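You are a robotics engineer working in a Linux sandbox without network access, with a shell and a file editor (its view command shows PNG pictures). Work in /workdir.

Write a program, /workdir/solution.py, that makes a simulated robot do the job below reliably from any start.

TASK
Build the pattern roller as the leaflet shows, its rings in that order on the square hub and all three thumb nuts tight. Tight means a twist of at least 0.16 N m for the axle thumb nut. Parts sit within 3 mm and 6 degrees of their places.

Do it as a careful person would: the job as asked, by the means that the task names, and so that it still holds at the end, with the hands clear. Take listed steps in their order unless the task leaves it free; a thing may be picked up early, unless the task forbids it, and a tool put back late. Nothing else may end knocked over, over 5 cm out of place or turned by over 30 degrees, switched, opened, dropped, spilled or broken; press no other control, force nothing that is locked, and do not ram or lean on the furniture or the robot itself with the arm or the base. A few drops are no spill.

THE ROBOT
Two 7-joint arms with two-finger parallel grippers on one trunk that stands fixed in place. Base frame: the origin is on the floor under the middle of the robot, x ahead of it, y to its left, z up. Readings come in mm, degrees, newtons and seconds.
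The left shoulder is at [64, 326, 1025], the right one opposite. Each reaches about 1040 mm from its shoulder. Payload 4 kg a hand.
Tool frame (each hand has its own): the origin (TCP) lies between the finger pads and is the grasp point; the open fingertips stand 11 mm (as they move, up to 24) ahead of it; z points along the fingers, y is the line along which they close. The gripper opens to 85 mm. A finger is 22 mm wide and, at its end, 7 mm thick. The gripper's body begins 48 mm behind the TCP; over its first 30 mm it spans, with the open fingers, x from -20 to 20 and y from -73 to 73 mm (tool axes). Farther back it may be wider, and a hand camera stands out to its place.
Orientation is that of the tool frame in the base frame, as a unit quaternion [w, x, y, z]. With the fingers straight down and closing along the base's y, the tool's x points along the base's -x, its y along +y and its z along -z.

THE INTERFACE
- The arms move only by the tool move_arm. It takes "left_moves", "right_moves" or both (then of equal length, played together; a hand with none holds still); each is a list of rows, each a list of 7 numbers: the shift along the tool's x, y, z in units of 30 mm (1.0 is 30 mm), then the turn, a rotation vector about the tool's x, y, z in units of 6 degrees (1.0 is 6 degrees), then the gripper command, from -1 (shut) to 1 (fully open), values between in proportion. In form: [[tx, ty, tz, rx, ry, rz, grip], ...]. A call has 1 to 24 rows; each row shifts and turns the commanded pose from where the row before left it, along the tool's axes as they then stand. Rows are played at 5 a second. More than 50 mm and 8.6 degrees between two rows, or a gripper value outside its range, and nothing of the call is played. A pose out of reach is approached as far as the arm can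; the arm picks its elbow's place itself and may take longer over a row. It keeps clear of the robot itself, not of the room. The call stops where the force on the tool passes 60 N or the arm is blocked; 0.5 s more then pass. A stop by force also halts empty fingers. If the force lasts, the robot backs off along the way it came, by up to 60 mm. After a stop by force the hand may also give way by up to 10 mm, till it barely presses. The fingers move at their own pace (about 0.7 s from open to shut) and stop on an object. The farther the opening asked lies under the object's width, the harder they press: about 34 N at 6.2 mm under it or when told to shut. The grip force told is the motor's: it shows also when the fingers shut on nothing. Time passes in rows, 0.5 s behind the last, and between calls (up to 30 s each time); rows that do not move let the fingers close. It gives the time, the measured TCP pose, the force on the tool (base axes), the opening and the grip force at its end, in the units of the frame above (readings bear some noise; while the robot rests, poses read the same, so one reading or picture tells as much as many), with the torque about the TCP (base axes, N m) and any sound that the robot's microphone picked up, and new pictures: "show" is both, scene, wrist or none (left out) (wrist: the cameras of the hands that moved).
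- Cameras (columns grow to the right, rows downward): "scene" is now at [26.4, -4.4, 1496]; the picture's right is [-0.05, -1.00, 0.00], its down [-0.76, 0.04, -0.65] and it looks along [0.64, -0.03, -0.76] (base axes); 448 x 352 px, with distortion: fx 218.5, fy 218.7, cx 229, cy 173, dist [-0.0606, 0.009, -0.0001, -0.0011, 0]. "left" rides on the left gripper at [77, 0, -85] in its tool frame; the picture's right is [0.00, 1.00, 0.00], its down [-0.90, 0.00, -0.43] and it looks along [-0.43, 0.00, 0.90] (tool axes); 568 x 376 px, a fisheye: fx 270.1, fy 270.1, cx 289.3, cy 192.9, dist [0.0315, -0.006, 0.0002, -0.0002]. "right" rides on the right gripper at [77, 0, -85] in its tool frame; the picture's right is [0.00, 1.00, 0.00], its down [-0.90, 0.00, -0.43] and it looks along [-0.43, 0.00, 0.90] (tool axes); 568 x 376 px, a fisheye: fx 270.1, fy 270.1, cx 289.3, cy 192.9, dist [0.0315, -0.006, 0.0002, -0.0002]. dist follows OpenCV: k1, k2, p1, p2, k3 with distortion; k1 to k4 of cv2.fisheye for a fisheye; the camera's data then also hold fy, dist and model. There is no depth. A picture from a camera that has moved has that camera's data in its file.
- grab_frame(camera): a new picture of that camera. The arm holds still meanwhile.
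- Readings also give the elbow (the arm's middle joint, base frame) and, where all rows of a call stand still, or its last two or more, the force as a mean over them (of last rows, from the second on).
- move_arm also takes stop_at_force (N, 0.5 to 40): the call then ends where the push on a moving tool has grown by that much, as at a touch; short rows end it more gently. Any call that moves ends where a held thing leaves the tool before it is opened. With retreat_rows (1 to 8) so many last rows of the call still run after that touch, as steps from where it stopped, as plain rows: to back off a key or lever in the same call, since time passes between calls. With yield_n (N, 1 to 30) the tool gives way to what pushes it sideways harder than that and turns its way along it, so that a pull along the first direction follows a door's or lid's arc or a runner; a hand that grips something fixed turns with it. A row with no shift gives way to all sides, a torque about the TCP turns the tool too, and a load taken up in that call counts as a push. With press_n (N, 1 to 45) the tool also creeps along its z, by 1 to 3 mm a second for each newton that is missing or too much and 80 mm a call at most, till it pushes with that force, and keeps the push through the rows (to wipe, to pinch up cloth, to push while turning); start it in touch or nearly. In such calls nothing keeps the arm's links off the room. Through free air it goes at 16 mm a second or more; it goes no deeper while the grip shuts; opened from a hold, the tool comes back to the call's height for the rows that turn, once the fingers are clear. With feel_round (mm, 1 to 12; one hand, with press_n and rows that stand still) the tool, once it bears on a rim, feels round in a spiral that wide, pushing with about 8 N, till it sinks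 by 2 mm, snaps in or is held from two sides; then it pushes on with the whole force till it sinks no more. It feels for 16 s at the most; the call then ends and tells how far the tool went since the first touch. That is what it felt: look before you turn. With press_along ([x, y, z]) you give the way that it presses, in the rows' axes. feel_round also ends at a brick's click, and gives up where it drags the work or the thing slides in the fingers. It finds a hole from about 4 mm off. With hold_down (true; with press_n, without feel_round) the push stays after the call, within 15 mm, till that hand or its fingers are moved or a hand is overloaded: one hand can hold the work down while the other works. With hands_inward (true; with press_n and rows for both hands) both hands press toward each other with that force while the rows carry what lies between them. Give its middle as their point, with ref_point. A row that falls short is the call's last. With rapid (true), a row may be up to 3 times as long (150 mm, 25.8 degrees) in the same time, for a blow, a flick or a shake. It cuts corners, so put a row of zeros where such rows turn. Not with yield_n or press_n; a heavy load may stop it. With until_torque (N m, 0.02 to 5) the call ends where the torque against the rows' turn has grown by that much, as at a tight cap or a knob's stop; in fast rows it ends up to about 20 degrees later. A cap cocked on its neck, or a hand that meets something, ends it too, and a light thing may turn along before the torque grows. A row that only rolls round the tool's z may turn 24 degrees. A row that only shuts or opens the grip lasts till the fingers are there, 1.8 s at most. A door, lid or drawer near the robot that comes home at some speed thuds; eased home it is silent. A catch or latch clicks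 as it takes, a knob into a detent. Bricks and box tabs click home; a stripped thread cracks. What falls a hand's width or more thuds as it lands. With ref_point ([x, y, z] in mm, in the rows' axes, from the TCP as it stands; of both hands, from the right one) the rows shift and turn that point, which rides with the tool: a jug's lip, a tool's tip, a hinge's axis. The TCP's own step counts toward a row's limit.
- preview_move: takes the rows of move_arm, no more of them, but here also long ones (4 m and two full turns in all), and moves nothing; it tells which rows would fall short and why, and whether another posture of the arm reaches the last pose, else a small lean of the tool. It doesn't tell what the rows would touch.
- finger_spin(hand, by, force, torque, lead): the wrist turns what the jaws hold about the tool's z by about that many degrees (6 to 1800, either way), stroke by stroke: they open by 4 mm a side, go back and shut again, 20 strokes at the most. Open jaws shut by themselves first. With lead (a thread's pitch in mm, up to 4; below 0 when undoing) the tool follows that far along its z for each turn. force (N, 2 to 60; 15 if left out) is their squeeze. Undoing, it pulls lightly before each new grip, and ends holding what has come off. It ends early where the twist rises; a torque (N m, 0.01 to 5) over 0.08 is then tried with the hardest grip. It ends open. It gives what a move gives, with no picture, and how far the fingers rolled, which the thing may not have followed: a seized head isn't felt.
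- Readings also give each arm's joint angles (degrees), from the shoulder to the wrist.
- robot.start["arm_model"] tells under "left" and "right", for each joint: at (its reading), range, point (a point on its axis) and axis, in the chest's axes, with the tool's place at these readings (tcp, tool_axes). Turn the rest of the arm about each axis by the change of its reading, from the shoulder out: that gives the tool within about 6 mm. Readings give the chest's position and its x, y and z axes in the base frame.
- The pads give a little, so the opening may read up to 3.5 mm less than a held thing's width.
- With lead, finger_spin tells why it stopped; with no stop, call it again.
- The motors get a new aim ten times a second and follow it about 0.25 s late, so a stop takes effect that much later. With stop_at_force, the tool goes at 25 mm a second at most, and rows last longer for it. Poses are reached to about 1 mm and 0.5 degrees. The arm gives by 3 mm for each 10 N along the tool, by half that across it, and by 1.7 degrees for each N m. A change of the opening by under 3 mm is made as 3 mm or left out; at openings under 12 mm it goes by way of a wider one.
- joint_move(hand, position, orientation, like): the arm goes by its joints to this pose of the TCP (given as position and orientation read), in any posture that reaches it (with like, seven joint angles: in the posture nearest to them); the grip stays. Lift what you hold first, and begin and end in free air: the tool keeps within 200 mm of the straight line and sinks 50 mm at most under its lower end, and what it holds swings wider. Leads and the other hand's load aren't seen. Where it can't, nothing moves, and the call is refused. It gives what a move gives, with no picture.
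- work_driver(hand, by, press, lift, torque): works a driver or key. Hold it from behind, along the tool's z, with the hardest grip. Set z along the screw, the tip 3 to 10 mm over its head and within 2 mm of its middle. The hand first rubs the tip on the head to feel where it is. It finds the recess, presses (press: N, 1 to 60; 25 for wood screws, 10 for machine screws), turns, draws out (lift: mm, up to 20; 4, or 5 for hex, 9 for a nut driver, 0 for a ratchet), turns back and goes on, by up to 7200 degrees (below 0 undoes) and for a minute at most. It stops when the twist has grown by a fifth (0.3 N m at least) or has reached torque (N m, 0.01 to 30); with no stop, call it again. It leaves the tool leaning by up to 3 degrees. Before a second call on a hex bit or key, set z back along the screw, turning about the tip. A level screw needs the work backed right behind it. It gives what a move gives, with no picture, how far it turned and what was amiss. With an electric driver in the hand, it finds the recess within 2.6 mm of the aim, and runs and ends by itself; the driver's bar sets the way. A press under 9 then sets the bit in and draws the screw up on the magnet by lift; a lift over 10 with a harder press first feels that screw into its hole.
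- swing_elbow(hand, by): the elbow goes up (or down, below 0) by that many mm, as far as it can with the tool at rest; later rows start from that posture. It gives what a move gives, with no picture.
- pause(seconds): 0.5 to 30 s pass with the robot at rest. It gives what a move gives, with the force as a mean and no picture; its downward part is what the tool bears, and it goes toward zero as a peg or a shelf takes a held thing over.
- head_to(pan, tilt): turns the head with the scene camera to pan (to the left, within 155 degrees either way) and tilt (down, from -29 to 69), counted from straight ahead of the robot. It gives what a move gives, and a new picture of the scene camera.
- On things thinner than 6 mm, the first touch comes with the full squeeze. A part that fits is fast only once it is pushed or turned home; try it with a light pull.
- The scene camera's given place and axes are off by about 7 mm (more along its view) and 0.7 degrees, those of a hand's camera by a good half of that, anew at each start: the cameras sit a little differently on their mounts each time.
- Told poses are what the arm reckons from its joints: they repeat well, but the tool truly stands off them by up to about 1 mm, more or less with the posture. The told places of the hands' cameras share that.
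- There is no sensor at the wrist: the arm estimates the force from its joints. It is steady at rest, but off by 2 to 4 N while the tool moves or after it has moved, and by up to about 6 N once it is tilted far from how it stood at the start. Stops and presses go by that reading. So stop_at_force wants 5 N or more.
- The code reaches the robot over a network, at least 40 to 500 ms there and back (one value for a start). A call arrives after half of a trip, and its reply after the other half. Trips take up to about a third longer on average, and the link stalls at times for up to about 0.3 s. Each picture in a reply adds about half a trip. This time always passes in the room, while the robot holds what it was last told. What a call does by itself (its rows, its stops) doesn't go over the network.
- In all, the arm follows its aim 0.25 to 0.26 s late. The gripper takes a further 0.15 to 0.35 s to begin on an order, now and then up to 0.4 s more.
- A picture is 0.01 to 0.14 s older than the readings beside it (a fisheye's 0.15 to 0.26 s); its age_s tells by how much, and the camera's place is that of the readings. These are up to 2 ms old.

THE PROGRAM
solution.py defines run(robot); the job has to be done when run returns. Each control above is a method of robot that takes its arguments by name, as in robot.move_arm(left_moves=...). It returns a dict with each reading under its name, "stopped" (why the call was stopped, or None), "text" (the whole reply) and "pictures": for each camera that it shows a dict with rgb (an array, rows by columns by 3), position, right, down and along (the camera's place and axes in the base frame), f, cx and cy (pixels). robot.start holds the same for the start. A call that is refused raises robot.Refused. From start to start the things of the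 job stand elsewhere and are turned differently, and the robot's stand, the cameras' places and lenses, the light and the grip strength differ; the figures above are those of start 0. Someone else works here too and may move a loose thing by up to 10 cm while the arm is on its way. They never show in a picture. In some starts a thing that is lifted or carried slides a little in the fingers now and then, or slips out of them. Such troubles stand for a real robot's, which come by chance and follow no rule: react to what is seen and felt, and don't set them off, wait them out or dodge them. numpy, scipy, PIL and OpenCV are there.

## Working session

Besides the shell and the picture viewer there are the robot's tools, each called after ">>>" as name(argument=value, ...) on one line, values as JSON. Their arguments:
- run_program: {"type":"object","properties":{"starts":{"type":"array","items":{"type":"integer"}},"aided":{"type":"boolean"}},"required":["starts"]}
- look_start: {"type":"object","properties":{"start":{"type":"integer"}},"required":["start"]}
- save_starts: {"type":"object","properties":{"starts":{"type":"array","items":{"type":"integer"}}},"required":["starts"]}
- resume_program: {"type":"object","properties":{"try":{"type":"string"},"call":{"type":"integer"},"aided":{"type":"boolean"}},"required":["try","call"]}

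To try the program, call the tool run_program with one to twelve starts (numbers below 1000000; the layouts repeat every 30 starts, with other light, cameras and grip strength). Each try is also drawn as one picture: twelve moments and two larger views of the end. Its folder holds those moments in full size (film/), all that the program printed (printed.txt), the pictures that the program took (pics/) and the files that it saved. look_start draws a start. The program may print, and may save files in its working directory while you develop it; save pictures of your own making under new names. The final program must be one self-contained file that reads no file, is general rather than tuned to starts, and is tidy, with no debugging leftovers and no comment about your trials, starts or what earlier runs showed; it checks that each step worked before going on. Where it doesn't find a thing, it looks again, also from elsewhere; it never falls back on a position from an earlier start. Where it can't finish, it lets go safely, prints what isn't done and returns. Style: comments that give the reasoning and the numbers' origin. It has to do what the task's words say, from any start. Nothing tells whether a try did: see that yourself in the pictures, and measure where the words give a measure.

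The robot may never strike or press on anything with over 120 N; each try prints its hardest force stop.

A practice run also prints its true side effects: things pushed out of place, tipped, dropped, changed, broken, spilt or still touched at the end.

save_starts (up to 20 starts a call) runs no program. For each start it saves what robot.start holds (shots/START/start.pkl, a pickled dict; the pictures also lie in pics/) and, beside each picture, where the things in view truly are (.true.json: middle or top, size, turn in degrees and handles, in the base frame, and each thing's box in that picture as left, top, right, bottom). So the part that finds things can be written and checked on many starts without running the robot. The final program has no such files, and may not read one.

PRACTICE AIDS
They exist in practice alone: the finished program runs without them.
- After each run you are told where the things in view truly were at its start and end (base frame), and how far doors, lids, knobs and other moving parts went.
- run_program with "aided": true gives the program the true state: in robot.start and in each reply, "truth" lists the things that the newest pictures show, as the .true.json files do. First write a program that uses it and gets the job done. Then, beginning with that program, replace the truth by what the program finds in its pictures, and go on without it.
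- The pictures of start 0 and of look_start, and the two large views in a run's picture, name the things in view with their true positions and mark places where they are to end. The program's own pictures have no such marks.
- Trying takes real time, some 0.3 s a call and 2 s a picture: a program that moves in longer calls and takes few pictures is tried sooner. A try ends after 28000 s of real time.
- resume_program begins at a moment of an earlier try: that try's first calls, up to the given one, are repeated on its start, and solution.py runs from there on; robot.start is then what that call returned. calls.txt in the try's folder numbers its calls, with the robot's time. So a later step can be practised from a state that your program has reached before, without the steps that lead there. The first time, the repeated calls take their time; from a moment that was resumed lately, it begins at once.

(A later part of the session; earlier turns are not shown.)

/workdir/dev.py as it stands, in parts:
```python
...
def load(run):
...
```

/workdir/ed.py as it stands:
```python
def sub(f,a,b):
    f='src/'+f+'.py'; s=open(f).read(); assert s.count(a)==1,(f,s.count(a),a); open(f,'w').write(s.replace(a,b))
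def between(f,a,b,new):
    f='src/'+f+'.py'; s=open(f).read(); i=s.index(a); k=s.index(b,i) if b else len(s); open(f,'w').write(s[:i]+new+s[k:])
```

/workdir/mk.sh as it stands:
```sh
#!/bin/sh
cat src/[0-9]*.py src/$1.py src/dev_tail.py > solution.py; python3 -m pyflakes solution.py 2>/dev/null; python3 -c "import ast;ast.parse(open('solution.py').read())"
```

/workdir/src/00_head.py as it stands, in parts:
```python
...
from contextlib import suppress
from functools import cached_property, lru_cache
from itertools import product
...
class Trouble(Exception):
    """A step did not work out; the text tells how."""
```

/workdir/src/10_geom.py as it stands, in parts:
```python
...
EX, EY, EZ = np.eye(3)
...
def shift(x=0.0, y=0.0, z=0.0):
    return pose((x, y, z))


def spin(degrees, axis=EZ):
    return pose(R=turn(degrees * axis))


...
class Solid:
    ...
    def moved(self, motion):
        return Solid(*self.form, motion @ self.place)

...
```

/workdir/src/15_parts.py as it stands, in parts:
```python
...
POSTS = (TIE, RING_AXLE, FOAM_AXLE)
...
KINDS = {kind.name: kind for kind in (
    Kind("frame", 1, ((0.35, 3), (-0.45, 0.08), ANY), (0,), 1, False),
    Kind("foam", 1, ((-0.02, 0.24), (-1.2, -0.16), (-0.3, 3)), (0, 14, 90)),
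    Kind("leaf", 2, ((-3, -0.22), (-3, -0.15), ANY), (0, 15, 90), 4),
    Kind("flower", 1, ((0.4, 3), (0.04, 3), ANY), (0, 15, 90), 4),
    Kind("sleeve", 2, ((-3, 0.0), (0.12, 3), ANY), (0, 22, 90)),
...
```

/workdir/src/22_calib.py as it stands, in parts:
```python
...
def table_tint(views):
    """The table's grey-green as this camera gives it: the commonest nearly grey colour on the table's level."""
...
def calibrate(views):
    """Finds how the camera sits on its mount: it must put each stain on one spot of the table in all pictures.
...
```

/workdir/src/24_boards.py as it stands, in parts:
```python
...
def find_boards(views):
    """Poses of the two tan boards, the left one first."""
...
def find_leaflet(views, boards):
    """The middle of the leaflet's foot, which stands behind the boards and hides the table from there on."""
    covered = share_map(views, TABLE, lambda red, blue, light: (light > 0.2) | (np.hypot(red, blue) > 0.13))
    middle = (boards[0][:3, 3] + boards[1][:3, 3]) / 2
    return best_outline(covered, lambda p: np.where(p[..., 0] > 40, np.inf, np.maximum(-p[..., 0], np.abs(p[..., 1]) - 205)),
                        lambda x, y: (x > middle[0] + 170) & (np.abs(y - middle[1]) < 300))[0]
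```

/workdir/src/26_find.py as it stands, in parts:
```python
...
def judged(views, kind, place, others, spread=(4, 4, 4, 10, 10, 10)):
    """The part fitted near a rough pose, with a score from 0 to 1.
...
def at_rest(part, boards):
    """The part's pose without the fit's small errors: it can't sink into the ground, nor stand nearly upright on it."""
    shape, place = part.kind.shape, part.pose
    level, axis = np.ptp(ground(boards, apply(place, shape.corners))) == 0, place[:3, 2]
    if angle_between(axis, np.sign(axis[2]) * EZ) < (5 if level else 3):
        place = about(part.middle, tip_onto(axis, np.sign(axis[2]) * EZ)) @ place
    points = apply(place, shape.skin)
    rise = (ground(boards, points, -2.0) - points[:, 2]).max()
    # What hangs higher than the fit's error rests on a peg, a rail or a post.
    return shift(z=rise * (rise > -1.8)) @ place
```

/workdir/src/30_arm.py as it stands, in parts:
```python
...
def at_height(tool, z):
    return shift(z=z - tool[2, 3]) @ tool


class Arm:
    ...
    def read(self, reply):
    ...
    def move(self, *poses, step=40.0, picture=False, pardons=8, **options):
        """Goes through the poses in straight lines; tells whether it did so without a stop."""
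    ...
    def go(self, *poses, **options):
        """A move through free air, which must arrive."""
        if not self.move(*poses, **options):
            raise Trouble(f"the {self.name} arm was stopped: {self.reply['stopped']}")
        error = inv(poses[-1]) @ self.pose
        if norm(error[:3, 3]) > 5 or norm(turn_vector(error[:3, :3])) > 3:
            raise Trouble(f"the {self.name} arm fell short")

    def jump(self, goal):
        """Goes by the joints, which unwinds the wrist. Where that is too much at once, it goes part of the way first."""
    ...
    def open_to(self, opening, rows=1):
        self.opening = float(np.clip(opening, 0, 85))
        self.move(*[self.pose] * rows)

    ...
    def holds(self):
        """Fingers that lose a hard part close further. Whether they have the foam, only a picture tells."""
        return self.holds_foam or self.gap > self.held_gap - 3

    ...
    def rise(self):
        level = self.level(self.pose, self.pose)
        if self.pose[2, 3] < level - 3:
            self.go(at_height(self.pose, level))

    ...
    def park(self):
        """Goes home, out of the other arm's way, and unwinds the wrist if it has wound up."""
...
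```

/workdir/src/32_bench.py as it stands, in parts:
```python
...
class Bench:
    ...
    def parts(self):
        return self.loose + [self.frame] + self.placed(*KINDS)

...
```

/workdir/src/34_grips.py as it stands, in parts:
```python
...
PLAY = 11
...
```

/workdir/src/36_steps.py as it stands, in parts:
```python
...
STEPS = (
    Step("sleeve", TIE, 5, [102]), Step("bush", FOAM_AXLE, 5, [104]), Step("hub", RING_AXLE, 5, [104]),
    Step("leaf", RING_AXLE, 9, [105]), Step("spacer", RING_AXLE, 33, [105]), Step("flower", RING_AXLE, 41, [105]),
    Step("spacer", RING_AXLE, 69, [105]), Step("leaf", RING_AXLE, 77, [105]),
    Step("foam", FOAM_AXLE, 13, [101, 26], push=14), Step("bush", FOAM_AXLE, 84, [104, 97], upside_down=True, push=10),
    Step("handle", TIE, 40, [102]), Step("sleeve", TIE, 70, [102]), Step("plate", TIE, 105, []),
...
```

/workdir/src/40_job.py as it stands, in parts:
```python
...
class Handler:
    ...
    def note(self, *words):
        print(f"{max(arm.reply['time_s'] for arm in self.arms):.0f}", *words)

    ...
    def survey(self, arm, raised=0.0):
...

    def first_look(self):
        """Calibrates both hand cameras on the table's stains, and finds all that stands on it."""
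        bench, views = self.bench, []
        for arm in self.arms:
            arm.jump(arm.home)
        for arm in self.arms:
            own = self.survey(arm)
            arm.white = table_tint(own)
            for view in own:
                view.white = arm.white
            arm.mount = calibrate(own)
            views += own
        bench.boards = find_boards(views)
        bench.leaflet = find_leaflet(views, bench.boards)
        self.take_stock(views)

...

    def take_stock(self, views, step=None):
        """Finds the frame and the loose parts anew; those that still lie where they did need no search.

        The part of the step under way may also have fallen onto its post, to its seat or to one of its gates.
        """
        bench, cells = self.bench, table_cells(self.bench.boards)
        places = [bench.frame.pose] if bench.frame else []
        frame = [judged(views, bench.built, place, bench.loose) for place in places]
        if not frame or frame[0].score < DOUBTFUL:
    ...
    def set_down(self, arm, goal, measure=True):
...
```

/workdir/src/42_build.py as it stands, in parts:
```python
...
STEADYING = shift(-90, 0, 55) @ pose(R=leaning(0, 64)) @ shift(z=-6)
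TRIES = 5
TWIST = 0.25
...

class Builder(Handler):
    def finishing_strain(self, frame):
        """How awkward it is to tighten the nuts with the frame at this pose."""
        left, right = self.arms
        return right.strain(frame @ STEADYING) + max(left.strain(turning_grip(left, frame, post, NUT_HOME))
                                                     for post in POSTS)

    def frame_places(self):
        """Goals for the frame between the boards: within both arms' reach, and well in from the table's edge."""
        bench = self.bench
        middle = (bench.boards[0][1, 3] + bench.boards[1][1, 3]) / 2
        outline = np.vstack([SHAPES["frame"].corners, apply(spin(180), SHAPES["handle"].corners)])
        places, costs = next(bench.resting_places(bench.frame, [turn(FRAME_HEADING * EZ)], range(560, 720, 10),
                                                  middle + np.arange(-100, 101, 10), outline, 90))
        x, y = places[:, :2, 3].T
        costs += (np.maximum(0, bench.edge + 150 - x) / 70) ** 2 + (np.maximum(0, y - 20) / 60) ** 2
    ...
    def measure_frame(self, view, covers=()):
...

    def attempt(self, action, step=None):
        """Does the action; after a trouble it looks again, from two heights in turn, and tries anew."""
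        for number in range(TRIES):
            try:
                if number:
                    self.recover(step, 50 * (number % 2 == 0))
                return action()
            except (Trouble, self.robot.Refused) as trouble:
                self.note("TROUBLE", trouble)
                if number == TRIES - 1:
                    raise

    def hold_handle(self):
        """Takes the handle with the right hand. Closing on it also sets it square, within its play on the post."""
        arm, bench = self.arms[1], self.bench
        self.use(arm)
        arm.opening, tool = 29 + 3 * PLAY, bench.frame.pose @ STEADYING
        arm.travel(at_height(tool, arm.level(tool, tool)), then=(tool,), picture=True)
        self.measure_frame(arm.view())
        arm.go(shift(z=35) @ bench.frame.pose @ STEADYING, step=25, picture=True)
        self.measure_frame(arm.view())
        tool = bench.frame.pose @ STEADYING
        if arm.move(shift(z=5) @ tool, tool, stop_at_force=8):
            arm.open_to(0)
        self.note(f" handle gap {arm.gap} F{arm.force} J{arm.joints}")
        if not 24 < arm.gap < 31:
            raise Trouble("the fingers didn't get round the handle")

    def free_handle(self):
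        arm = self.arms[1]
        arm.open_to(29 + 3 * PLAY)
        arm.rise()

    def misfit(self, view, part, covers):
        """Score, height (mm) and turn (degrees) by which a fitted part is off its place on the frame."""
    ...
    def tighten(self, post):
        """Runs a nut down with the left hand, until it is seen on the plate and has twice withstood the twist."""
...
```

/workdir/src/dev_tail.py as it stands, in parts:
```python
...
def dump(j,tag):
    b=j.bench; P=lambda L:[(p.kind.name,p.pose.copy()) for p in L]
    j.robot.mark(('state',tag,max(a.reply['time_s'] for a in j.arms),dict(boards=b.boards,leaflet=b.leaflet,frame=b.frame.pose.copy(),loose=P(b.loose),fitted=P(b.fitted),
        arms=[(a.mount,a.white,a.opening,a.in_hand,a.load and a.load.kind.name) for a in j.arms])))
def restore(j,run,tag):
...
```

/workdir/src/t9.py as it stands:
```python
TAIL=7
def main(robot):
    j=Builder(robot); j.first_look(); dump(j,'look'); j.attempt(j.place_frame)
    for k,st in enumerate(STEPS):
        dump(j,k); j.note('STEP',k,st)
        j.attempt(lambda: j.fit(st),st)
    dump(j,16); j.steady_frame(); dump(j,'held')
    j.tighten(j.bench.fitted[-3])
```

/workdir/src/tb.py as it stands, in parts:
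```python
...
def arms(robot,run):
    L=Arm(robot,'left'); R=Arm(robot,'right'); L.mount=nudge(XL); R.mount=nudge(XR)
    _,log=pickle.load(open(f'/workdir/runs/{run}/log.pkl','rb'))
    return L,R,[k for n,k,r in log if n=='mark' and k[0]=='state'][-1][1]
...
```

```bash
cd /workdir && python3 - <<'E'
from ed import *
sub('26_find','''    level, axis = np.ptp''','''    if part.kind.flips and place[2, 2] < -0.5:
        place = place @ shift(z=part.kind.height) @ spin(180, EX)
    level, axis = np.ptp''')
between('40_job','    def first_look','    def take_stock','''    def first_look(self, raised):
        """Calibrates both hand cameras on the table's stains, and finds all that stands on it."""
        bench, views = self.bench, []
        for arm in self.arms:
            arm.jump(arm.home)
        for arm in self.arms:
            arm.mount = np.eye(4)
            own = self.survey(arm, raised)
            arm.white = table_tint(own)
            for view in own:
                view.white = arm.white
            arm.mount = calibrate(own)
            views += own
        bench.boards = find_boards(views)
        bench.leaflet = find_leaflet(views, bench.boards)
        self.take_stock(views)
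        # A part that wasn't seen might be run into.
        if len(bench.parts()) < sum(kind.count for kind in KINDS.values()):
            self.look_again(50 - raised)

    def look_again(self, raised, step=None):
        self.take_stock([view for arm in self.arms for view in self.survey(arm, raised)], step)

    def empty_hands(self):
        """Frees and lifts both hands. What is still held goes back where it came from."""
        for arm in self.arms:
            arm.move(arm.pose)
            if arm.load and arm.holds():
                self.set_down(arm, arm.load.pose, measure=False)
            elif arm.load or arm.squeeze > 1:
                arm.load = None
                arm.open_to(max(arm.held_gap, arm.gap) + PLAY)
            arm.rise()

''')
between('42_build','    def attempt(','    def hold_handle','''    def attempt(self, action, step=None):
        """Does the action. After a trouble it looks over the whole table, from two heights in turn, and tries anew."""
        for number in range(TRIES):
            raised = 50 * (number % 3 == 2)
            try:
                if number:
                    self.empty_hands()
                if not self.bench.frame:
                    self.first_look(raised)
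                elif number:
                    self.look_again(raised, step)
                return action()
            except (Trouble, self.robot.Refused) as trouble:
                self.note("TROUBLE", trouble)
                if number == TRIES - 1:
                    raise

''')
sub('42_build','TRIES = 5','TRIES = 7')
s=open('src/42_build.py').read()
s+='''
    def tighten_nuts(self):
        """The frame is too light to stay put under a nut's twist, so the right hand holds it meanwhile."""
        self.arms[1].park()
        self.hold_handle()
        while self.slack:
            self.tighten(self.slack[-1])
            self.slack.pop()
        self.free_handle()

    def square_handle(self):
        """The twist has turned the frame within the handle's play of 5 degrees; this takes that back."""
        arm, bench = self.arms[1], self.bench
        handle = next(part for part in bench.fitted if part.kind.name == "handle")
        for _ in range(3):
            self.hold_handle()
            self.free_handle()
            view = arm.view()
            self.measure_frame(view)
            score, _, turned = self.misfit(view, handle, [(bench.built.shape, bench.frame.pose)])
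            if score > 0.4 and abs(turned) < 3.5:
                return
        raise Trouble("the handle doesn't point straight away from the axles")

    def withdraw(self):
        """Leaves the hands empty and clear of the work, as far as they can still be moved."""
        for action in (self.empty_hands, self.empty_hands, *[arm.park for arm in self.arms]):
            with suppress(Trouble, self.robot.Refused):
                action()


def run(robot):
    builder = Builder(robot)
    work = [("stand the frame where both arms reach it", builder.place_frame, None),
            *[(f"fit the {step}", partial(builder.fit, step), step) for step in STEPS],
            ("tighten the three nuts", builder.tighten_nuts, None),
            ("set the handle square", builder.square_handle, None)]
    try:
        while work:
            builder.note("STEP", work[0][0]); dump(builder, len(work))
            builder.attempt(*work[0][1:])
            work.pop(0)
        print("The roller is built and its three nuts are tight.")
    except (Trouble, robot.Refused) as trouble:
        print(f"Stopped: {trouble}. Not done:", "; ".join(name for name, _, _ in work))
    builder.withdraw()
'''
s=s.replace('''        arm.open_to(29 + 3 * PLAY)
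        arm.rise()
''','''        arm.open_to(29 + 3 * PLAY)
        arm.go(at_height(arm.pose, arm.level(arm.pose, arm.pose)), picture=True)
''')
s=s.replace('''class Builder(Handler):
''','''class Builder(Handler):
    """Puts the parts on the frame and tightens the nuts."""

    def __init__(self, robot):
        super().__init__(robot)
        self.slack = list(POSTS)

''')
open('src/42_build.py','w').write(s)
sub('00_head','cached_property, lru_cache','cached_property, lru_cache, partial')
s=open('src/dev_tail.py').read()
s=s.replace("    b=j.bench; P=","    b=j.bench\n    if not b.frame: return\n    P=")
open('src/dev_tail.py','w').write(s)
open('src/t9.py','w').write('TAIL=2\nmain=run\n')
E
./mk.sh t9; cat > tro.sh <<'E'
#!/bin/sh
for d in $(ls -d runs/$1_* | sort -t t -k3 -n); do echo "== $d $(tail -n1 $d/notes.txt | cut -c1-40)"; sed 's/; the commanded.*//' $d/notes.txt | awk '/STEP/{s=$5" "$(NF-1)} /TROUBLE|refused/{print "["s"] " substr($0,1,130)}'; done
E
```

```text
(no output)
```

>>> run_program(starts=[1,4,6,7,10,12,13,16,20,24,25,27])

```text
start 1: the program ran to its end; ended at 1262 s after 523 calls; force stops 0; side effects: none; picture: runs/025_start1/film.png
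truly, at the start (base frame, mm): pattern roller frame middle [700.0, 52.0, 803.0], turned 7.0 degrees; square hub middle [800.0, 354.0, 798.0], turned -13.0 degrees; leaf ring middle [583.0, 450.0, 760.0], turned -92.0 degrees; ring spacer middle [681.0, 322.0, 752.0], turned 99.0 degrees; flower ring middle [806.0, 268.0, 762.0], turned 160.0 degrees; ring spacer middle [677.0, 241.0, 752.0], turned 139.0 degrees; leaf ring middle [675.0, 446.0, 760.0], turned -92.0 degrees; flanged bush middle [530.0, 347.0, 756.0], turned 24.0 degrees; foam feed sleeve middle [775.0, 443.0, 790.0], turned -92.0 degrees; flanged bush middle [579.0, 277.0, 760.0], turned -92.0 degrees; tie sleeve middle [541.0, -257.0, 765.0], turned 130.0 degrees; tie sleeve middle [816.0, -85.0, 757.0], turned -68.0 degrees; roller handle middle [763.0, -310.0, 763.0], turned -47.0 degrees; top plate middle [734.0, -155.0, 759.0], turned -90.0 degrees; axle thumb nut middle [639.0, -338.0, 755.0], turned 110.0 degrees; axle thumb nut middle [620.0, -264.0, 755.0], turned 90.0 degrees
truly, at the end (base frame, mm): pattern roller frame middle [641.0, 92.0, 803.0], turned -30.0 degrees; square hub middle [631.0, 134.0, 795.0], turned -29.0 degrees; leaf ring middle [631.0, 134.0, 829.0], turned -120.0 degrees; flower ring middle [632.0, 134.0, 795.0], turned 151.0 degrees; leaf ring middle [631.0, 134.0, 761.0], turned -119.0 degrees; foam feed sleeve middle [682.0, 106.0, 795.0], turned -109.0 degrees; flanged bush middle [682.0, 106.0, 834.0], turned -81.0 degrees; tie sleeve middle [625.0, 64.0, 828.0], turned -169.0 degrees; tie sleeve middle [624.0, 64.0, 762.0], turned -41.0 degrees; roller handle middle [598.0, 18.0, 794.0], turned -30.0 degrees; top plate middle [641.0, 92.0, 848.0], turned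 -29.0 degrees; axle thumb nut middle [632.0, 135.0, 866.0], turned 153.0 degrees; axle thumb nut middle [682.0, 105.0, 866.0], turned 133.0 degrees; axle thumb nut middle [654.0, 91.0, 858.0], turned 84.0 degrees; parts board middle [677.0, 358.0, 752.0], turned -92.0 degrees; parts board middle [662.0, -215.0, 750.0], turned -90.0 degrees
1234 TROUBLE the nut wasn't found
Stopped: the nut wasn't found. Not done: fit the nut on the tie post at 118.5 mm; tighten the three nuts; set the handle square

start 4: the program ran to its end; ended at 1092 s after 414 calls; force stops 0; side effects: none; picture: runs/025_start4/film.png
truly, at the start (base frame, mm): pattern roller frame middle [679.0, 16.0, 803.0], turned 29.0 degrees; square hub middle [764.0, 257.0, 798.0], turned 76.0 degrees; leaf ring middle [546.0, 363.0, 760.0], turned -41.0 degrees; ring spacer middle [538.0, 145.0, 750.0], turned -90.0 degrees; flower ring middle [784.0, 145.0, 760.0], turned -91.0 degrees; ring spacer middle [634.0, 300.0, 752.0], turned 104.0 degrees; leaf ring middle [644.0, 369.0, 760.0], turned -90.0 degrees; flanged bush middle [577.0, 259.0, 758.0], turned -95.0 degrees; foam feed sleeve middle [784.0, 360.0, 790.0], turned -29.0 degrees; flanged bush middle [554.0, 196.0, 760.0], turned -90.0 degrees; tie sleeve middle [652.0, -374.0, 765.0], turned 78.0 degrees; tie sleeve middle [507.0, -386.0, 752.0], turned -84.0 degrees; roller handle middle [713.0, -396.0, 763.0], turned -176.0 degrees; top plate middle [755.0, -254.0, 759.0], turned -92.0 degrees; axle thumb nut middle [654.0, -310.0, 755.0], turned -158.0 degrees; axle thumb nut middle [570.0, -430.0, 755.0], turned -40.0 degrees
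truly, at the end (base frame, mm): pattern roller frame middle [633.0, 26.0, 803.0], turned -27.0 degrees; square hub middle [622.0, 68.0, 795.0], turned 63.0 degrees; leaf ring middle [623.0, 68.0, 829.0], turned -27.0 degrees; ring spacer middle [622.0, 68.0, 813.0], turned -27.0 degrees; flower ring middle [622.0, 68.0, 795.0], turned -117.0 degrees; ring spacer middle [622.0, 68.0, 777.0], turned 63.0 degrees; leaf ring middle [623.0, 68.0, 761.0], turned -117.0 degrees; flanged bush middle [674.0, 42.0, 755.0], turned 131.0 degrees; foam feed sleeve middle [784.0, 360.0, 790.0], turned -29.0 degrees; flanged bush middle [554.0, 196.0, 760.0], turned -90.0 degrees; tie sleeve middle [618.0, -2.0, 762.0], turned 159.0 degrees; tie sleeve middle [507.0, -386.0, 752.0], turned -84.0 degrees; roller handle middle [713.0, -396.0, 763.0], turned -176.0 degrees; top plate middle [755.0, -254.0, 759.0], turned -92.0 degrees; axle thumb nut middle [654.0, -310.0, 755.0], turned -158.0 degrees; axle thumb nut middle [570.0, -430.0, 755.0], turned -40.0 degrees
1077 TROUBLE the foam doesn't keep still
Stopped: the foam doesn't keep still. Not done: fit the foam on the foam axle at 13 mm; fit the bush on the foam axle at 84 mm; fit the handle on the tie post at 40 mm; fit the sleeve on the tie post at 70 mm; fit the plate on the tie post at 105 mm; fit the nut on the foam axle at 118.5 mm; fit the nut on the ring axle at 118.5 mm; fit the nut on the tie post at 118.5 mm; tighten the three nuts; set the handle square

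start 6: the program ran to its end; ended at 1168 s after 517 calls; force stops 0; side effects: pr nut1 on the floor; picture: runs/025_start6/film.png
truly, at the start (base frame, mm): pattern roller frame middle [702.0, 11.0, 803.0], turned -33.0 degrees; square hub middle [802.0, 285.0, 798.0], turned 46.0 degrees; leaf ring middle [585.0, 360.0, 760.0], turned 150.0 degrees; ring spacer middle [731.0, 272.0, 752.0], turned 96.0 degrees; flower ring middle [643.0, 271.0, 762.0], turned 66.0 degrees; ring spacer middle [677.0, 174.0, 752.0], turned -26.0 degrees; leaf ring middle [668.0, 373.0, 760.0], turned -89.0 degrees; flanged bush middle [554.0, 264.0, 758.0], turned 165.0 degrees; foam feed sleeve middle [768.0, 375.0, 790.0], turned -89.0 degrees; flanged bush middle [581.0, 198.0, 760.0], turned -89.0 degrees; tie sleeve middle [609.0, -266.0, 765.0], turned -179.0 degrees; tie sleeve middle [700.0, -176.0, 757.0], turned -147.0 degrees; roller handle middle [752.0, -362.0, 763.0], turned 100.0 degrees; top plate middle [731.0, -260.0, 759.0], turned -90.0 degrees; axle thumb nut middle [619.0, -364.0, 755.0], turned 135.0 degrees; axle thumb nut middle [624.0, -447.0, 755.0], turned -145.0 degrees
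truly, at the end (base frame, mm): pattern roller frame middle [613.0, 33.0, 803.0], turned -28.0 degrees; square hub middle [602.0, 75.0, 795.0], turned 63.0 degrees; leaf ring middle [602.0, 75.0, 761.0], turned 63.0 degrees; flower ring middle [602.0, 74.0, 795.0], turned 63.0 degrees; leaf ring middle [602.0, 74.0, 829.0], turned -117.0 degrees; foam feed sleeve middle [654.0, 48.0, 795.0], turned -105.0 degrees; flanged bush middle [654.0, 48.0, 834.0], turned -95.0 degrees; tie sleeve middle [598.0, 4.0, 828.0], turned -125.0 degrees; tie sleeve middle [598.0, 5.0, 762.0], turned -111.0 degrees; roller handle middle [573.0, -42.0, 794.0], turned -28.0 degrees; top plate middle [613.0, 33.0, 848.0], turned -27.0 degrees; axle thumb nut middle [653.0, 48.0, 866.0], turned 166.0 degrees; axle thumb nut middle [602.0, 75.0, 866.0], turned 65.0 degrees; parts board middle [660.0, -320.0, 750.0], turned -90.0 degrees; parts board middle [674.0, 285.0, 752.0], turned -89.0 degrees; white work shorts middle [644.0, 571.0, 773.0], its own corners (two of the hem, then the upper outer ends) [[598.0, 581.0, 741.0], [607.0, 452.0, 741.0], [711.0, 453.0, 746.0], [737.0, 601.0, 742.0]], the middle of its top edge [664.0, 495.0, 741.0], 18% lying open
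1144 TROUBLE the nut wasn't found
Stopped: the nut wasn't found. Not done: fit the nut on the tie post at 118.5 mm; tighten the three nuts; set the handle square

start 7: the program ran to its end; ended at 1301 s after 375 calls; force stops 0; side effects: none; picture: runs/025_start7/film.png
truly, at the start (base frame, mm): pattern roller frame middle [637.0, -27.0, 803.0], turned -178.0 degrees; square hub middle [759.0, 205.0, 798.0], turned -95.0 degrees; leaf ring middle [540.0, 227.0, 760.0], turned -99.0 degrees; ring spacer middle [635.0, 198.0, 752.0], turned -120.0 degrees; flower ring middle [746.0, 78.0, 762.0], turned -153.0 degrees; ring spacer middle [652.0, 124.0, 752.0], turned -95.0 degrees; leaf ring middle [681.0, 279.0, 760.0], turned 50.0 degrees; flanged bush middle [578.0, 85.0, 758.0], turned 97.0 degrees; foam feed sleeve middle [807.0, 338.0, 787.0], turned 156.0 degrees; flanged bush middle [558.0, 131.0, 760.0], turned -95.0 degrees; tie sleeve middle [568.0, -238.0, 765.0], turned -144.0 degrees; tie sleeve middle [661.0, -343.0, 765.0], turned -154.0 degrees; roller handle middle [721.0, -425.0, 763.0], turned -91.0 degrees; top plate middle [743.0, -290.0, 759.0], turned -91.0 degrees; axle thumb nut middle [560.0, -428.0, 755.0], turned 141.0 degrees; axle thumb nut middle [720.0, -507.0, 747.0], turned 64.0 degrees
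truly, at the end (base frame, mm): pattern roller frame middle [608.0, -41.0, 803.0], turned -33.0 degrees; square hub middle [602.0, 2.0, 795.0], turned -124.0 degrees; leaf ring middle [601.0, 2.0, 829.0], turned -125.0 degrees; flower ring middle [601.0, 3.0, 795.0], turned -124.0 degrees; leaf ring middle [601.0, 3.0, 761.0], turned 56.0 degrees; foam feed sleeve middle [651.0, -30.0, 795.0], turned 108.0 degrees; flanged bush middle [651.0, -30.0, 834.0], turned -132.0 degrees; tie sleeve middle [590.0, -68.0, 828.0], turned -143.0 degrees; tie sleeve middle [590.0, -67.0, 762.0], turned -119.0 degrees; roller handle middle [562.0, -112.0, 794.0], turned -33.0 degrees; top plate middle [609.0, -41.0, 848.0], turned -34.0 degrees; axle thumb nut middle [650.0, -30.0, 858.0], turned -176.0 degrees; axle thumb nut middle [590.0, -68.0, 858.0], turned 137.0 degrees; axle thumb nut middle [602.0, 2.0, 858.0], turned 178.0 degrees; parts board middle [671.0, -348.0, 750.0], turned -91.0 degrees; parts board middle [659.0, 208.0, 752.0], turned -95.0 degrees
1294   misfit handle s0.70 dz -0.1 yaw -0.1
The roller is built and its three nuts are tight.

start 10: the program ran to its end; ended at 2023 s after 600 calls; force stops 0; side effects: none; picture: runs/025_start10/film.png
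truly, at the start (base frame, mm): pattern roller frame middle [608.0, -3.0, 803.0], turned 165.0 degrees; square hub middle [784.0, 266.0, 798.0], turned 67.0 degrees; leaf ring middle [565.0, 353.0, 760.0], turned -90.0 degrees; ring spacer middle [686.0, 288.0, 752.0], turned 24.0 degrees; flower ring middle [725.0, 130.0, 761.0], turned -139.0 degrees; ring spacer middle [639.0, 136.0, 752.0], turned -67.0 degrees; leaf ring middle [650.0, 376.0, 760.0], turned 5.0 degrees; flanged bush middle [508.0, 177.0, 754.0], turned 13.0 degrees; foam feed sleeve middle [821.0, 392.0, 787.0], turned 129.0 degrees; flanged bush middle [567.0, 180.0, 760.0], turned -90.0 degrees; tie sleeve middle [578.0, -384.0, 765.0], turned 35.0 degrees; tie sleeve middle [538.0, -173.0, 765.0], turned 112.0 degrees; roller handle middle [745.0, -418.0, 762.0], turned 111.0 degrees; top plate middle [743.0, -223.0, 759.0], turned -87.0 degrees; axle thumb nut middle [510.0, -370.0, 747.0], turned -84.0 degrees; axle thumb nut middle [669.0, -242.0, 755.0], turned 97.0 degrees
truly, at the end (base frame, mm): pattern roller frame middle [606.0, 14.0, 803.0], turned -40.0 degrees; leaf ring middle [605.0, 59.0, 829.0], turned -130.0 degrees; flower ring middle [605.0, 59.0, 795.0], turned -129.0 degrees; leaf ring middle [605.0, 58.0, 761.0], turned -39.0 degrees; foam feed sleeve middle [650.0, 21.0, 795.0], turned 34.0 degrees; flanged bush middle [650.0, 21.0, 834.0], turned -71.0 degrees; tie sleeve middle [586.0, -10.0, 762.0], turned 66.0 degrees; tie sleeve middle [585.0, -10.0, 828.0], turned 140.0 degrees; roller handle middle [552.0, -51.0, 794.0], turned -39.0 degrees; top plate middle [607.0, 15.0, 848.0], turned -40.0 degrees; axle thumb nut middle [585.0, -11.0, 858.0], turned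 -62.0 degrees; axle thumb nut middle [605.0, 58.0, 858.0], turned 136.0 degrees; axle thumb nut middle [649.0, 21.0, 858.0], turned -90.0 degrees; parts board middle [662.0, 265.0, 752.0], turned -90.0 degrees; parts board middle [675.0, -287.0, 750.0], turned -87.0 degrees; white work shorts middle [644.0, 571.0, 773.0], its own corners (two of the hem, then the upper outer ends) [[598.0, 581.0, 741.0], [607.0, 452.0, 741.0], [711.0, 453.0, 746.0], [737.0, 601.0, 742.0]], the middle of its top edge [664.0, 495.0, 741.0], 18% lying open
2014   misfit handle s0.72 dz -0.8 yaw 0.7
The roller is built and its three nuts are tight.

start 12: the program ran to its end; ended at 1751 s after 518 calls; force stops 0; side effects: none; picture: runs/025_start12/film.png
truly, at the start (base frame, mm): pattern roller frame middle [700.0, 6.0, 803.0], turned -151.0 degrees; square hub middle [750.0, 251.0, 798.0], turned 94.0 degrees; leaf ring middle [517.0, 369.0, 759.0], turned 79.0 degrees; ring spacer middle [660.0, 268.0, 752.0], turned -91.0 degrees; flower ring middle [796.0, 147.0, 762.0], turned 111.0 degrees; ring spacer middle [587.0, 263.0, 752.0], turned 98.0 degrees; leaf ring middle [668.0, 372.0, 760.0], turned -18.0 degrees; flanged bush middle [634.0, 123.0, 754.0], turned 1.0 degrees; foam feed sleeve middle [817.0, 325.0, 787.0], turned 134.0 degrees; flanged bush middle [564.0, 184.0, 760.0], turned -91.0 degrees; tie sleeve middle [510.0, -389.0, 757.0], turned -77.0 degrees; tie sleeve middle [557.0, -444.0, 752.0], turned 176.0 degrees; roller handle middle [751.0, -380.0, 763.0], turned -36.0 degrees; top plate middle [767.0, -245.0, 759.0], turned -96.0 degrees; axle thumb nut middle [634.0, -210.0, 755.0], turned 95.0 degrees; axle thumb nut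 middle [674.0, -280.0, 755.0], turned 127.0 degrees
truly, at the end (base frame, mm): pattern roller frame middle [619.0, -30.0, 803.0], turned -44.0 degrees; leaf ring middle [621.0, 13.0, 829.0], turned -45.0 degrees; flower ring middle [621.0, 14.0, 795.0], turned 45.0 degrees; leaf ring middle [621.0, 13.0, 761.0], turned -44.0 degrees; foam feed sleeve middle [662.0, -27.0, 795.0], turned 95.0 degrees; flanged bush middle [662.0, -27.0, 834.0], turned -115.0 degrees; tie sleeve middle [596.0, -53.0, 762.0], turned -103.0 degrees; tie sleeve middle [597.0, -53.0, 828.0], turned -73.0 degrees; roller handle middle [560.0, -91.0, 794.0], turned -44.0 degrees; top plate middle [619.0, -30.0, 848.0], turned -44.0 degrees; axle thumb nut middle [596.0, -53.0, 858.0], turned 65.0 degrees; axle thumb nut middle [620.0, 14.0, 858.0], turned 154.0 degrees; axle thumb nut middle [662.0, -26.0, 858.0], turned -116.0 degrees; parts board middle [660.0, 268.0, 752.0], turned -91.0 degrees; parts board middle [690.0, -297.0, 750.0], turned -96.0 degrees; white work shorts middle [644.0, 571.0, 773.0], its own corners (two of the hem, then the upper outer ends) [[598.0, 581.0, 741.0], [607.0, 452.0, 741.0], [711.0, 453.0, 746.0], [737.0, 601.0, 742.0]], the middle of its top edge [664.0, 495.0, 741.0], 18% lying open
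1743   misfit handle s0.72 dz -0.7 yaw -0.1
The roller is built and its three nuts are tight.

start 13: the program ran to its end; ended at 2336 s after 765 calls; force stops 0; side effects: none; picture: runs/025_start13/film.png
truly, at the start (base frame, mm): pattern roller frame middle [620.0, -179.0, 803.0], turned -118.0 degrees; square hub middle [774.0, 186.0, 798.0], turned 89.0 degrees; leaf ring middle [510.0, 103.0, 757.0], turned -1.0 degrees; ring spacer middle [638.0, 165.0, 752.0], turned 108.0 degrees; flower ring middle [796.0, 43.0, 762.0], turned -128.0 degrees; ring spacer middle [530.0, 289.0, 751.0], turned 17.0 degrees; leaf ring middle [667.0, 252.0, 760.0], turned -93.0 degrees; flanged bush middle [532.0, 199.0, 758.0], turned 79.0 degrees; foam feed sleeve middle [767.0, 246.0, 790.0], turned -93.0 degrees; flanged bush middle [567.0, 84.0, 760.0], turned -93.0 degrees; tie sleeve middle [656.0, -539.0, 765.0], turned -177.0 degrees; tie sleeve middle [834.0, -447.0, 752.0], turned -104.0 degrees; roller handle middle [670.0, -454.0, 763.0], turned 115.0 degrees; top plate middle [733.0, -355.0, 759.0], turned -90.0 degrees; axle thumb nut middle [650.0, -318.0, 755.0], turned -132.0 degrees; axle thumb nut middle [512.0, -289.0, 749.0], turned -24.0 degrees
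truly, at the end (base frame, mm): pattern roller frame middle [609.0, -60.0, 803.0], turned -42.0 degrees; leaf ring middle [609.0, -16.0, 829.0], turned -42.0 degrees; flower ring middle [610.0, -16.0, 795.0], turned -132.0 degrees; leaf ring middle [609.0, -16.0, 761.0], turned -132.0 degrees; foam feed sleeve middle [653.0, -56.0, 795.0], turned -132.0 degrees; flanged bush middle [653.0, -56.0, 834.0], turned -98.0 degrees; tie sleeve middle [586.0, -83.0, 762.0], turned -124.0 degrees; tie sleeve middle [586.0, -84.0, 828.0], turned -176.0 degrees; roller handle middle [552.0, -123.0, 794.0], turned -42.0 degrees; top plate middle [608.0, -59.0, 848.0], turned -43.0 degrees; axle thumb nut middle [652.0, -55.0, 858.0], turned -89.0 degrees; axle thumb nut middle [609.0, -16.0, 858.0], turned -68.0 degrees; axle thumb nut middle [587.0, -84.0, 858.0], turned 9.0 degrees; white work shorts middle [644.0, 471.0, 773.0], its own corners (two of the hem, then the upper outer ends) [[598.0, 481.0, 741.0], [607.0, 352.0, 741.0], [712.0, 352.0, 746.0], [737.0, 501.0, 742.0]], the middle of its top edge [664.0, 395.0, 741.0], 18% lying open; parts board middle [662.0, -415.0, 750.0], turned -90.0 degrees; parts board middle [667.0, 163.0, 752.0], turned -93.0 degrees
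2328   misfit handle s0.67 dz 0.1 yaw 0.4
The roller is built and its three nuts are tight.

start 16: the program ran to its end; ended at 1526 s after 443 calls; force stops 0; side effects: none; picture: runs/025_start16/film.png
truly, at the start (base frame, mm): pattern roller frame middle [689.0, -68.0, 803.0], turned 55.0 degrees; square hub middle [646.0, 102.0, 798.0], turned -45.0 degrees; leaf ring middle [517.0, 218.0, 760.0], turned -158.0 degrees; ring spacer middle [664.0, 215.0, 752.0], turned 138.0 degrees; flower ring middle [731.0, 90.0, 760.0], turned -163.0 degrees; ring spacer middle [576.0, 87.0, 750.0], turned -170.0 degrees; leaf ring middle [658.0, 301.0, 760.0], turned -102.0 degrees; flanged bush middle [811.0, 154.0, 750.0], turned -46.0 degrees; foam feed sleeve middle [517.0, 305.0, 790.0], turned -70.0 degrees; flanged bush middle [561.0, 140.0, 760.0], turned -88.0 degrees; tie sleeve middle [694.0, -405.0, 765.0], turned 121.0 degrees; tie sleeve middle [636.0, -377.0, 765.0], turned -75.0 degrees; roller handle middle [741.0, -348.0, 763.0], turned -85.0 degrees; top plate middle [716.0, -257.0, 759.0], turned -87.0 degrees; axle thumb nut middle [587.0, -282.0, 755.0], turned -79.0 degrees; axle thumb nut middle [562.0, -496.0, 747.0], turned -31.0 degrees
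truly, at the end (base frame, mm): pattern roller frame middle [606.0, -62.0, 803.0], turned -32.0 degrees; leaf ring middle [598.0, -19.0, 829.0], turned 149.0 degrees; flower ring middle [599.0, -19.0, 795.0], turned 148.0 degrees; leaf ring middle [598.0, -19.0, 761.0], turned -122.0 degrees; foam feed sleeve middle [648.0, -50.0, 795.0], turned -94.0 degrees; flanged bush middle [648.0, -49.0, 834.0], turned -52.0 degrees; tie sleeve middle [588.0, -89.0, 828.0], turned 165.0 degrees; tie sleeve middle [588.0, -88.0, 762.0], turned -55.0 degrees; roller handle middle [561.0, -134.0, 794.0], turned -32.0 degrees; top plate middle [605.0, -62.0, 848.0], turned -32.0 degrees; axle thumb nut middle [599.0, -19.0, 858.0], turned -22.0 degrees; axle thumb nut middle [648.0, -49.0, 858.0], turned 7.0 degrees; axle thumb nut middle [589.0, -89.0, 858.0], turned 17.0 degrees; parts board middle [648.0, -321.0, 750.0], turned -87.0 degrees; parts board middle [653.0, 228.0, 752.0], turned -88.0 degrees; white work shorts middle [644.0, 521.0, 773.0], its own corners (two of the hem, then the upper outer ends) [[598.0, 531.0, 741.0], [607.0, 402.0, 741.0], [712.0, 402.0, 746.0], [737.0, 551.0, 742.0]], the middle of its top edge [664.0, 445.0, 741.0], 18% lying open
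1517   misfit handle s0.68 dz 0.2 yaw 0.1
The roller is built and its three nuts are tight.

start 20: the program ran to its end; ended at 1702 s after 475 calls; force stops 0; side effects: none; picture: runs/025_start20/film.png
truly, at the start (base frame, mm): pattern roller frame middle [629.0, 75.0, 803.0], turned 63.0 degrees; square hub middle [559.0, 334.0, 798.0], turned 173.0 degrees; leaf ring middle [547.0, 400.0, 760.0], turned -84.0 degrees; ring spacer middle [666.0, 324.0, 752.0], turned 31.0 degrees; flower ring middle [778.0, 208.0, 762.0], turned 155.0 degrees; ring spacer middle [665.0, 201.0, 752.0], turned 88.0 degrees; leaf ring middle [638.0, 409.0, 760.0], turned -84.0 degrees; flanged bush middle [804.0, 284.0, 756.0], turned 133.0 degrees; foam feed sleeve middle [738.0, 419.0, 790.0], turned -84.0 degrees; flanged bush middle [566.0, 228.0, 760.0], turned -84.0 degrees; tie sleeve middle [560.0, -250.0, 765.0], turned -132.0 degrees; tie sleeve middle [642.0, -126.0, 765.0], turned 166.0 degrees; roller handle middle [719.0, -353.0, 762.0], turned 163.0 degrees; top plate middle [755.0, -187.0, 759.0], turned -86.0 degrees; axle thumb nut middle [558.0, -135.0, 755.0], turned -118.0 degrees; axle thumb nut middle [633.0, -362.0, 755.0], turned 43.0 degrees
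truly, at the end (base frame, mm): pattern roller frame middle [635.0, 63.0, 803.0], turned -39.0 degrees; square hub middle [633.0, 106.0, 795.0], turned 142.0 degrees; leaf ring middle [632.0, 107.0, 829.0], turned -128.0 degrees; ring spacer middle [633.0, 106.0, 813.0], turned -38.0 degrees; flower ring middle [632.0, 106.0, 795.0], turned 142.0 degrees; leaf ring middle [632.0, 106.0, 761.0], turned -128.0 degrees; foam feed sleeve middle [678.0, 69.0, 795.0], turned -124.0 degrees; flanged bush middle [679.0, 70.0, 834.0], turned -132.0 degrees; tie sleeve middle [615.0, 37.0, 828.0], turned -107.0 degrees; tie sleeve middle [614.0, 38.0, 762.0], turned 155.0 degrees; roller handle middle [582.0, -3.0, 794.0], turned -39.0 degrees; top plate middle [635.0, 63.0, 848.0], turned -39.0 degrees; axle thumb nut middle [678.0, 70.0, 858.0], turned -96.0 degrees; axle thumb nut middle [633.0, 106.0, 858.0], turned 140.0 degrees; axle thumb nut middle [615.0, 37.0, 858.0], turned -10.0 degrees; parts board middle [652.0, 322.0, 752.0], turned -84.0 degrees
1691   misfit handle s0.68 dz 0.2 yaw 0.0
The roller is built and its three nuts are tight.

start 24: the program ran to its end; ended at 1158 s after 473 calls; force stops 0; side effects: none; picture: runs/025_start24/film.png
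truly, at the start (base frame, mm): pattern roller frame middle [709.0, -88.0, 803.0], turned 62.0 degrees; square hub middle [732.0, 294.0, 798.0], turned -76.0 degrees; leaf ring middle [535.0, 322.0, 760.0], turned 140.0 degrees; ring spacer middle [637.0, 269.0, 752.0], turned 119.0 degrees; flower ring middle [783.0, 161.0, 762.0], turned -122.0 degrees; ring spacer middle [662.0, 180.0, 752.0], turned -90.0 degrees; leaf ring middle [697.0, 366.0, 760.0], turned -98.0 degrees; flanged bush middle [671.0, 124.0, 755.0], turned -180.0 degrees; foam feed sleeve middle [810.0, 401.0, 787.0], turned 134.0 degrees; flanged bush middle [567.0, 180.0, 760.0], turned -90.0 degrees; tie sleeve middle [645.0, -177.0, 752.0], turned 3.0 degrees; tie sleeve middle [546.0, -425.0, 765.0], turned -151.0 degrees; roller handle middle [695.0, -420.0, 763.0], turned -100.0 degrees; top plate middle [740.0, -267.0, 759.0], turned -87.0 degrees; axle thumb nut middle [633.0, -347.0, 755.0], turned 46.0 degrees; axle thumb nut middle [520.0, -323.0, 750.0], turned 115.0 degrees
truly, at the end (base frame, mm): pattern roller frame middle [611.0, 18.0, 803.0], turned -30.0 degrees; square hub middle [602.0, 60.0, 795.0], turned -120.0 degrees; leaf ring middle [602.0, 61.0, 829.0], turned 60.0 degrees; flower ring middle [602.0, 60.0, 795.0], turned -120.0 degrees; leaf ring middle [602.0, 60.0, 761.0], turned -120.0 degrees; foam feed sleeve middle [652.0, 32.0, 795.0], turned 100.0 degrees; flanged bush middle [652.0, 31.0, 834.0], turned -155.0 degrees; tie sleeve middle [595.0, -10.0, 828.0], turned -5.0 degrees; tie sleeve middle [595.0, -11.0, 762.0], turned -122.0 degrees; roller handle middle [568.0, -56.0, 794.0], turned -30.0 degrees; top plate middle [610.0, 18.0, 848.0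], turned -30.0 degrees; axle thumb nut middle [652.0, 31.0, 866.0], turned 72.0 degrees; axle thumb nut middle [518.0, -315.0, 749.0], turned 125.0 degrees; axle thumb nut middle [602.0, 60.0, 866.0], turned 138.0 degrees; parts board middle [671.0, -330.0, 750.0], turned -87.0 degrees; parts board middle [662.0, 265.0, 752.0], turned -90.0 degrees
1142 TROUBLE the nut is no longer where it was
Stopped: the nut is no longer where it was. Not done: fit the nut on the tie post at 118.5 mm; tighten the three nuts; set the handle square

start 25: the program ran to its end; ended at 4872 s after 918 calls; force stops 0; side effects: none; picture: runs/025_start25/film.png
truly, at the start (base frame, mm): pattern roller frame middle [704.0, -149.0, 803.0], turned 116.0 degrees; square hub middle [816.0, 299.0, 790.0], turned 138.0 degrees; leaf ring middle [575.0, 241.0, 760.0], turned -91.0 degrees; ring spacer middle [707.0, 158.0, 752.0], turned 4.0 degrees; flower ring middle [726.0, 37.0, 762.0], turned -93.0 degrees; ring spacer middle [645.0, 40.0, 752.0], turned -115.0 degrees; leaf ring middle [728.0, 253.0, 760.0], turned 72.0 degrees; flanged bush middle [530.0, 60.0, 758.0], turned -166.0 degrees; foam feed sleeve middle [510.0, 165.0, 787.0], turned 87.0 degrees; flanged bush middle [574.0, 68.0, 760.0], turned -91.0 degrees; tie sleeve middle [763.0, -576.0, 752.0], turned -178.0 degrees; tie sleeve middle [679.0, -536.0, 765.0], turned 6.0 degrees; roller handle middle [714.0, -490.0, 763.0], turned -90.0 degrees; top plate middle [733.0, -355.0, 759.0], turned -90.0 degrees; axle thumb nut middle [510.0, -487.0, 749.0], turned -165.0 degrees; axle thumb nut middle [526.0, -557.0, 749.0], turned 129.0 degrees
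truly, at the end (base frame, mm): pattern roller frame middle [582.0, -73.0, 803.0], turned -31.0 degrees; square hub middle [574.0, -30.0, 795.0], turned 150.0 degrees; leaf ring middle [573.0, -30.0, 829.0], turned -120.0 degrees; flower ring middle [574.0, -31.0, 795.0], turned -120.0 degrees; leaf ring middle [574.0, -30.0, 761.0], turned 59.0 degrees; foam feed sleeve middle [625.0, -60.0, 795.0], turned 71.0 degrees; flanged bush middle [624.0, -60.0, 834.0], turned -87.0 degrees; tie sleeve middle [565.0, -101.0, 827.0], turned 117.0 degrees; tie sleeve middle [566.0, -100.0, 762.0], turned 125.0 degrees; roller handle middle [538.0, -146.0, 794.0], turned -31.0 degrees; top plate middle [582.0, -73.0, 848.0], turned -33.0 degrees; axle thumb nut middle [565.0, -100.0, 858.0], turned 146.0 degrees; axle thumb nut middle [574.0, -30.0, 858.0], turned -112.0 degrees; axle thumb nut middle [624.0, -60.0, 858.0], turned -133.0 degrees; white work shorts middle [644.0, 471.0, 773.0], its own corners (two of the hem, then the upper outer ends) [[598.0, 481.0, 741.0], [607.0, 352.0, 741.0], [712.0, 352.0, 746.0], [737.0, 501.0, 742.0]], the middle of its top edge [664.0, 395.0, 741.0], 18% lying open; parts board middle [662.0, -415.0, 750.0], turned -90.0 degrees
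4845 TROUBLE a nut doesn't get tight
Stopped: a nut doesn't get tight. Not done: tighten the three nuts; set the handle square

start 27: the program ran to its end; ended at 1195 s after 481 calls; force stops 0; side effects: none; picture: runs/025_start27/film.png
truly, at the start (base frame, mm): pattern roller frame middle [667.0, 43.0, 803.0], turned 125.0 degrees; square hub middle [742.0, 337.0, 798.0], turned 127.0 degrees; leaf ring middle [565.0, 453.0, 760.0], turned -90.0 degrees; ring spacer middle [587.0, 369.0, 752.0], turned -155.0 degrees; flower ring middle [788.0, 240.0, 762.0], turned -49.0 degrees; ring spacer middle [669.0, 233.0, 751.0], turned -53.0 degrees; leaf ring middle [652.0, 463.0, 760.0], turned 155.0 degrees; flanged bush middle [510.0, 320.0, 755.0], turned -74.0 degrees; foam feed sleeve middle [797.0, 452.0, 790.0], turned -27.0 degrees; flanged bush middle [567.0, 280.0, 760.0], turned -90.0 degrees; tie sleeve middle [569.0, -266.0, 765.0], turned -45.0 degrees; tie sleeve middle [814.0, -120.0, 757.0], turned 42.0 degrees; roller handle middle [790.0, -268.0, 762.0], turned -153.0 degrees; top plate middle [720.0, -143.0, 759.0], turned -90.0 degrees; axle thumb nut middle [694.0, -228.0, 755.0], turned -12.0 degrees; axle thumb nut middle [514.0, -160.0, 755.0], turned 24.0 degrees
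truly, at the end (base frame, mm): pattern roller frame middle [612.0, 72.0, 803.0], turned -32.0 degrees; square hub middle [604.0, 115.0, 795.0], turned 58.0 degrees; leaf ring middle [604.0, 116.0, 829.0], turned -122.0 degrees; flower ring middle [605.0, 115.0, 795.0], turned -32.0 degrees; leaf ring middle [604.0, 115.0, 761.0], turned 149.0 degrees; foam feed sleeve middle [653.0, 84.0, 795.0], turned -67.0 degrees; flanged bush middle [654.0, 84.0, 834.0], turned -115.0 degrees; tie sleeve middle [594.0, 45.0, 828.0], turned -1.0 degrees; tie sleeve middle [595.0, 44.0, 762.0], turned 75.0 degrees; roller handle middle [567.0, 0.0, 794.0], turned -32.0 degrees; top plate middle [612.0, 72.0, 848.0], turned -32.0 degrees; axle thumb nut middle [653.0, 85.0, 866.0], turned 1.0 degrees; axle thumb nut middle [604.0, 115.0, 866.0], turned -9.0 degrees; axle thumb nut middle [530.0, -355.0, 747.0], turned -28.0 degrees; parts board middle [662.0, 365.0, 752.0], turned -90.0 degrees; parts board middle [649.0, -203.0, 750.0], turned -90.0 degrees
1177 TROUBLE the nut is no longer where it was
Stopped: the nut is no longer where it was. Not done: fit the nut on the tie post at 118.5 mm; tighten the three nuts; set the handle square
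```

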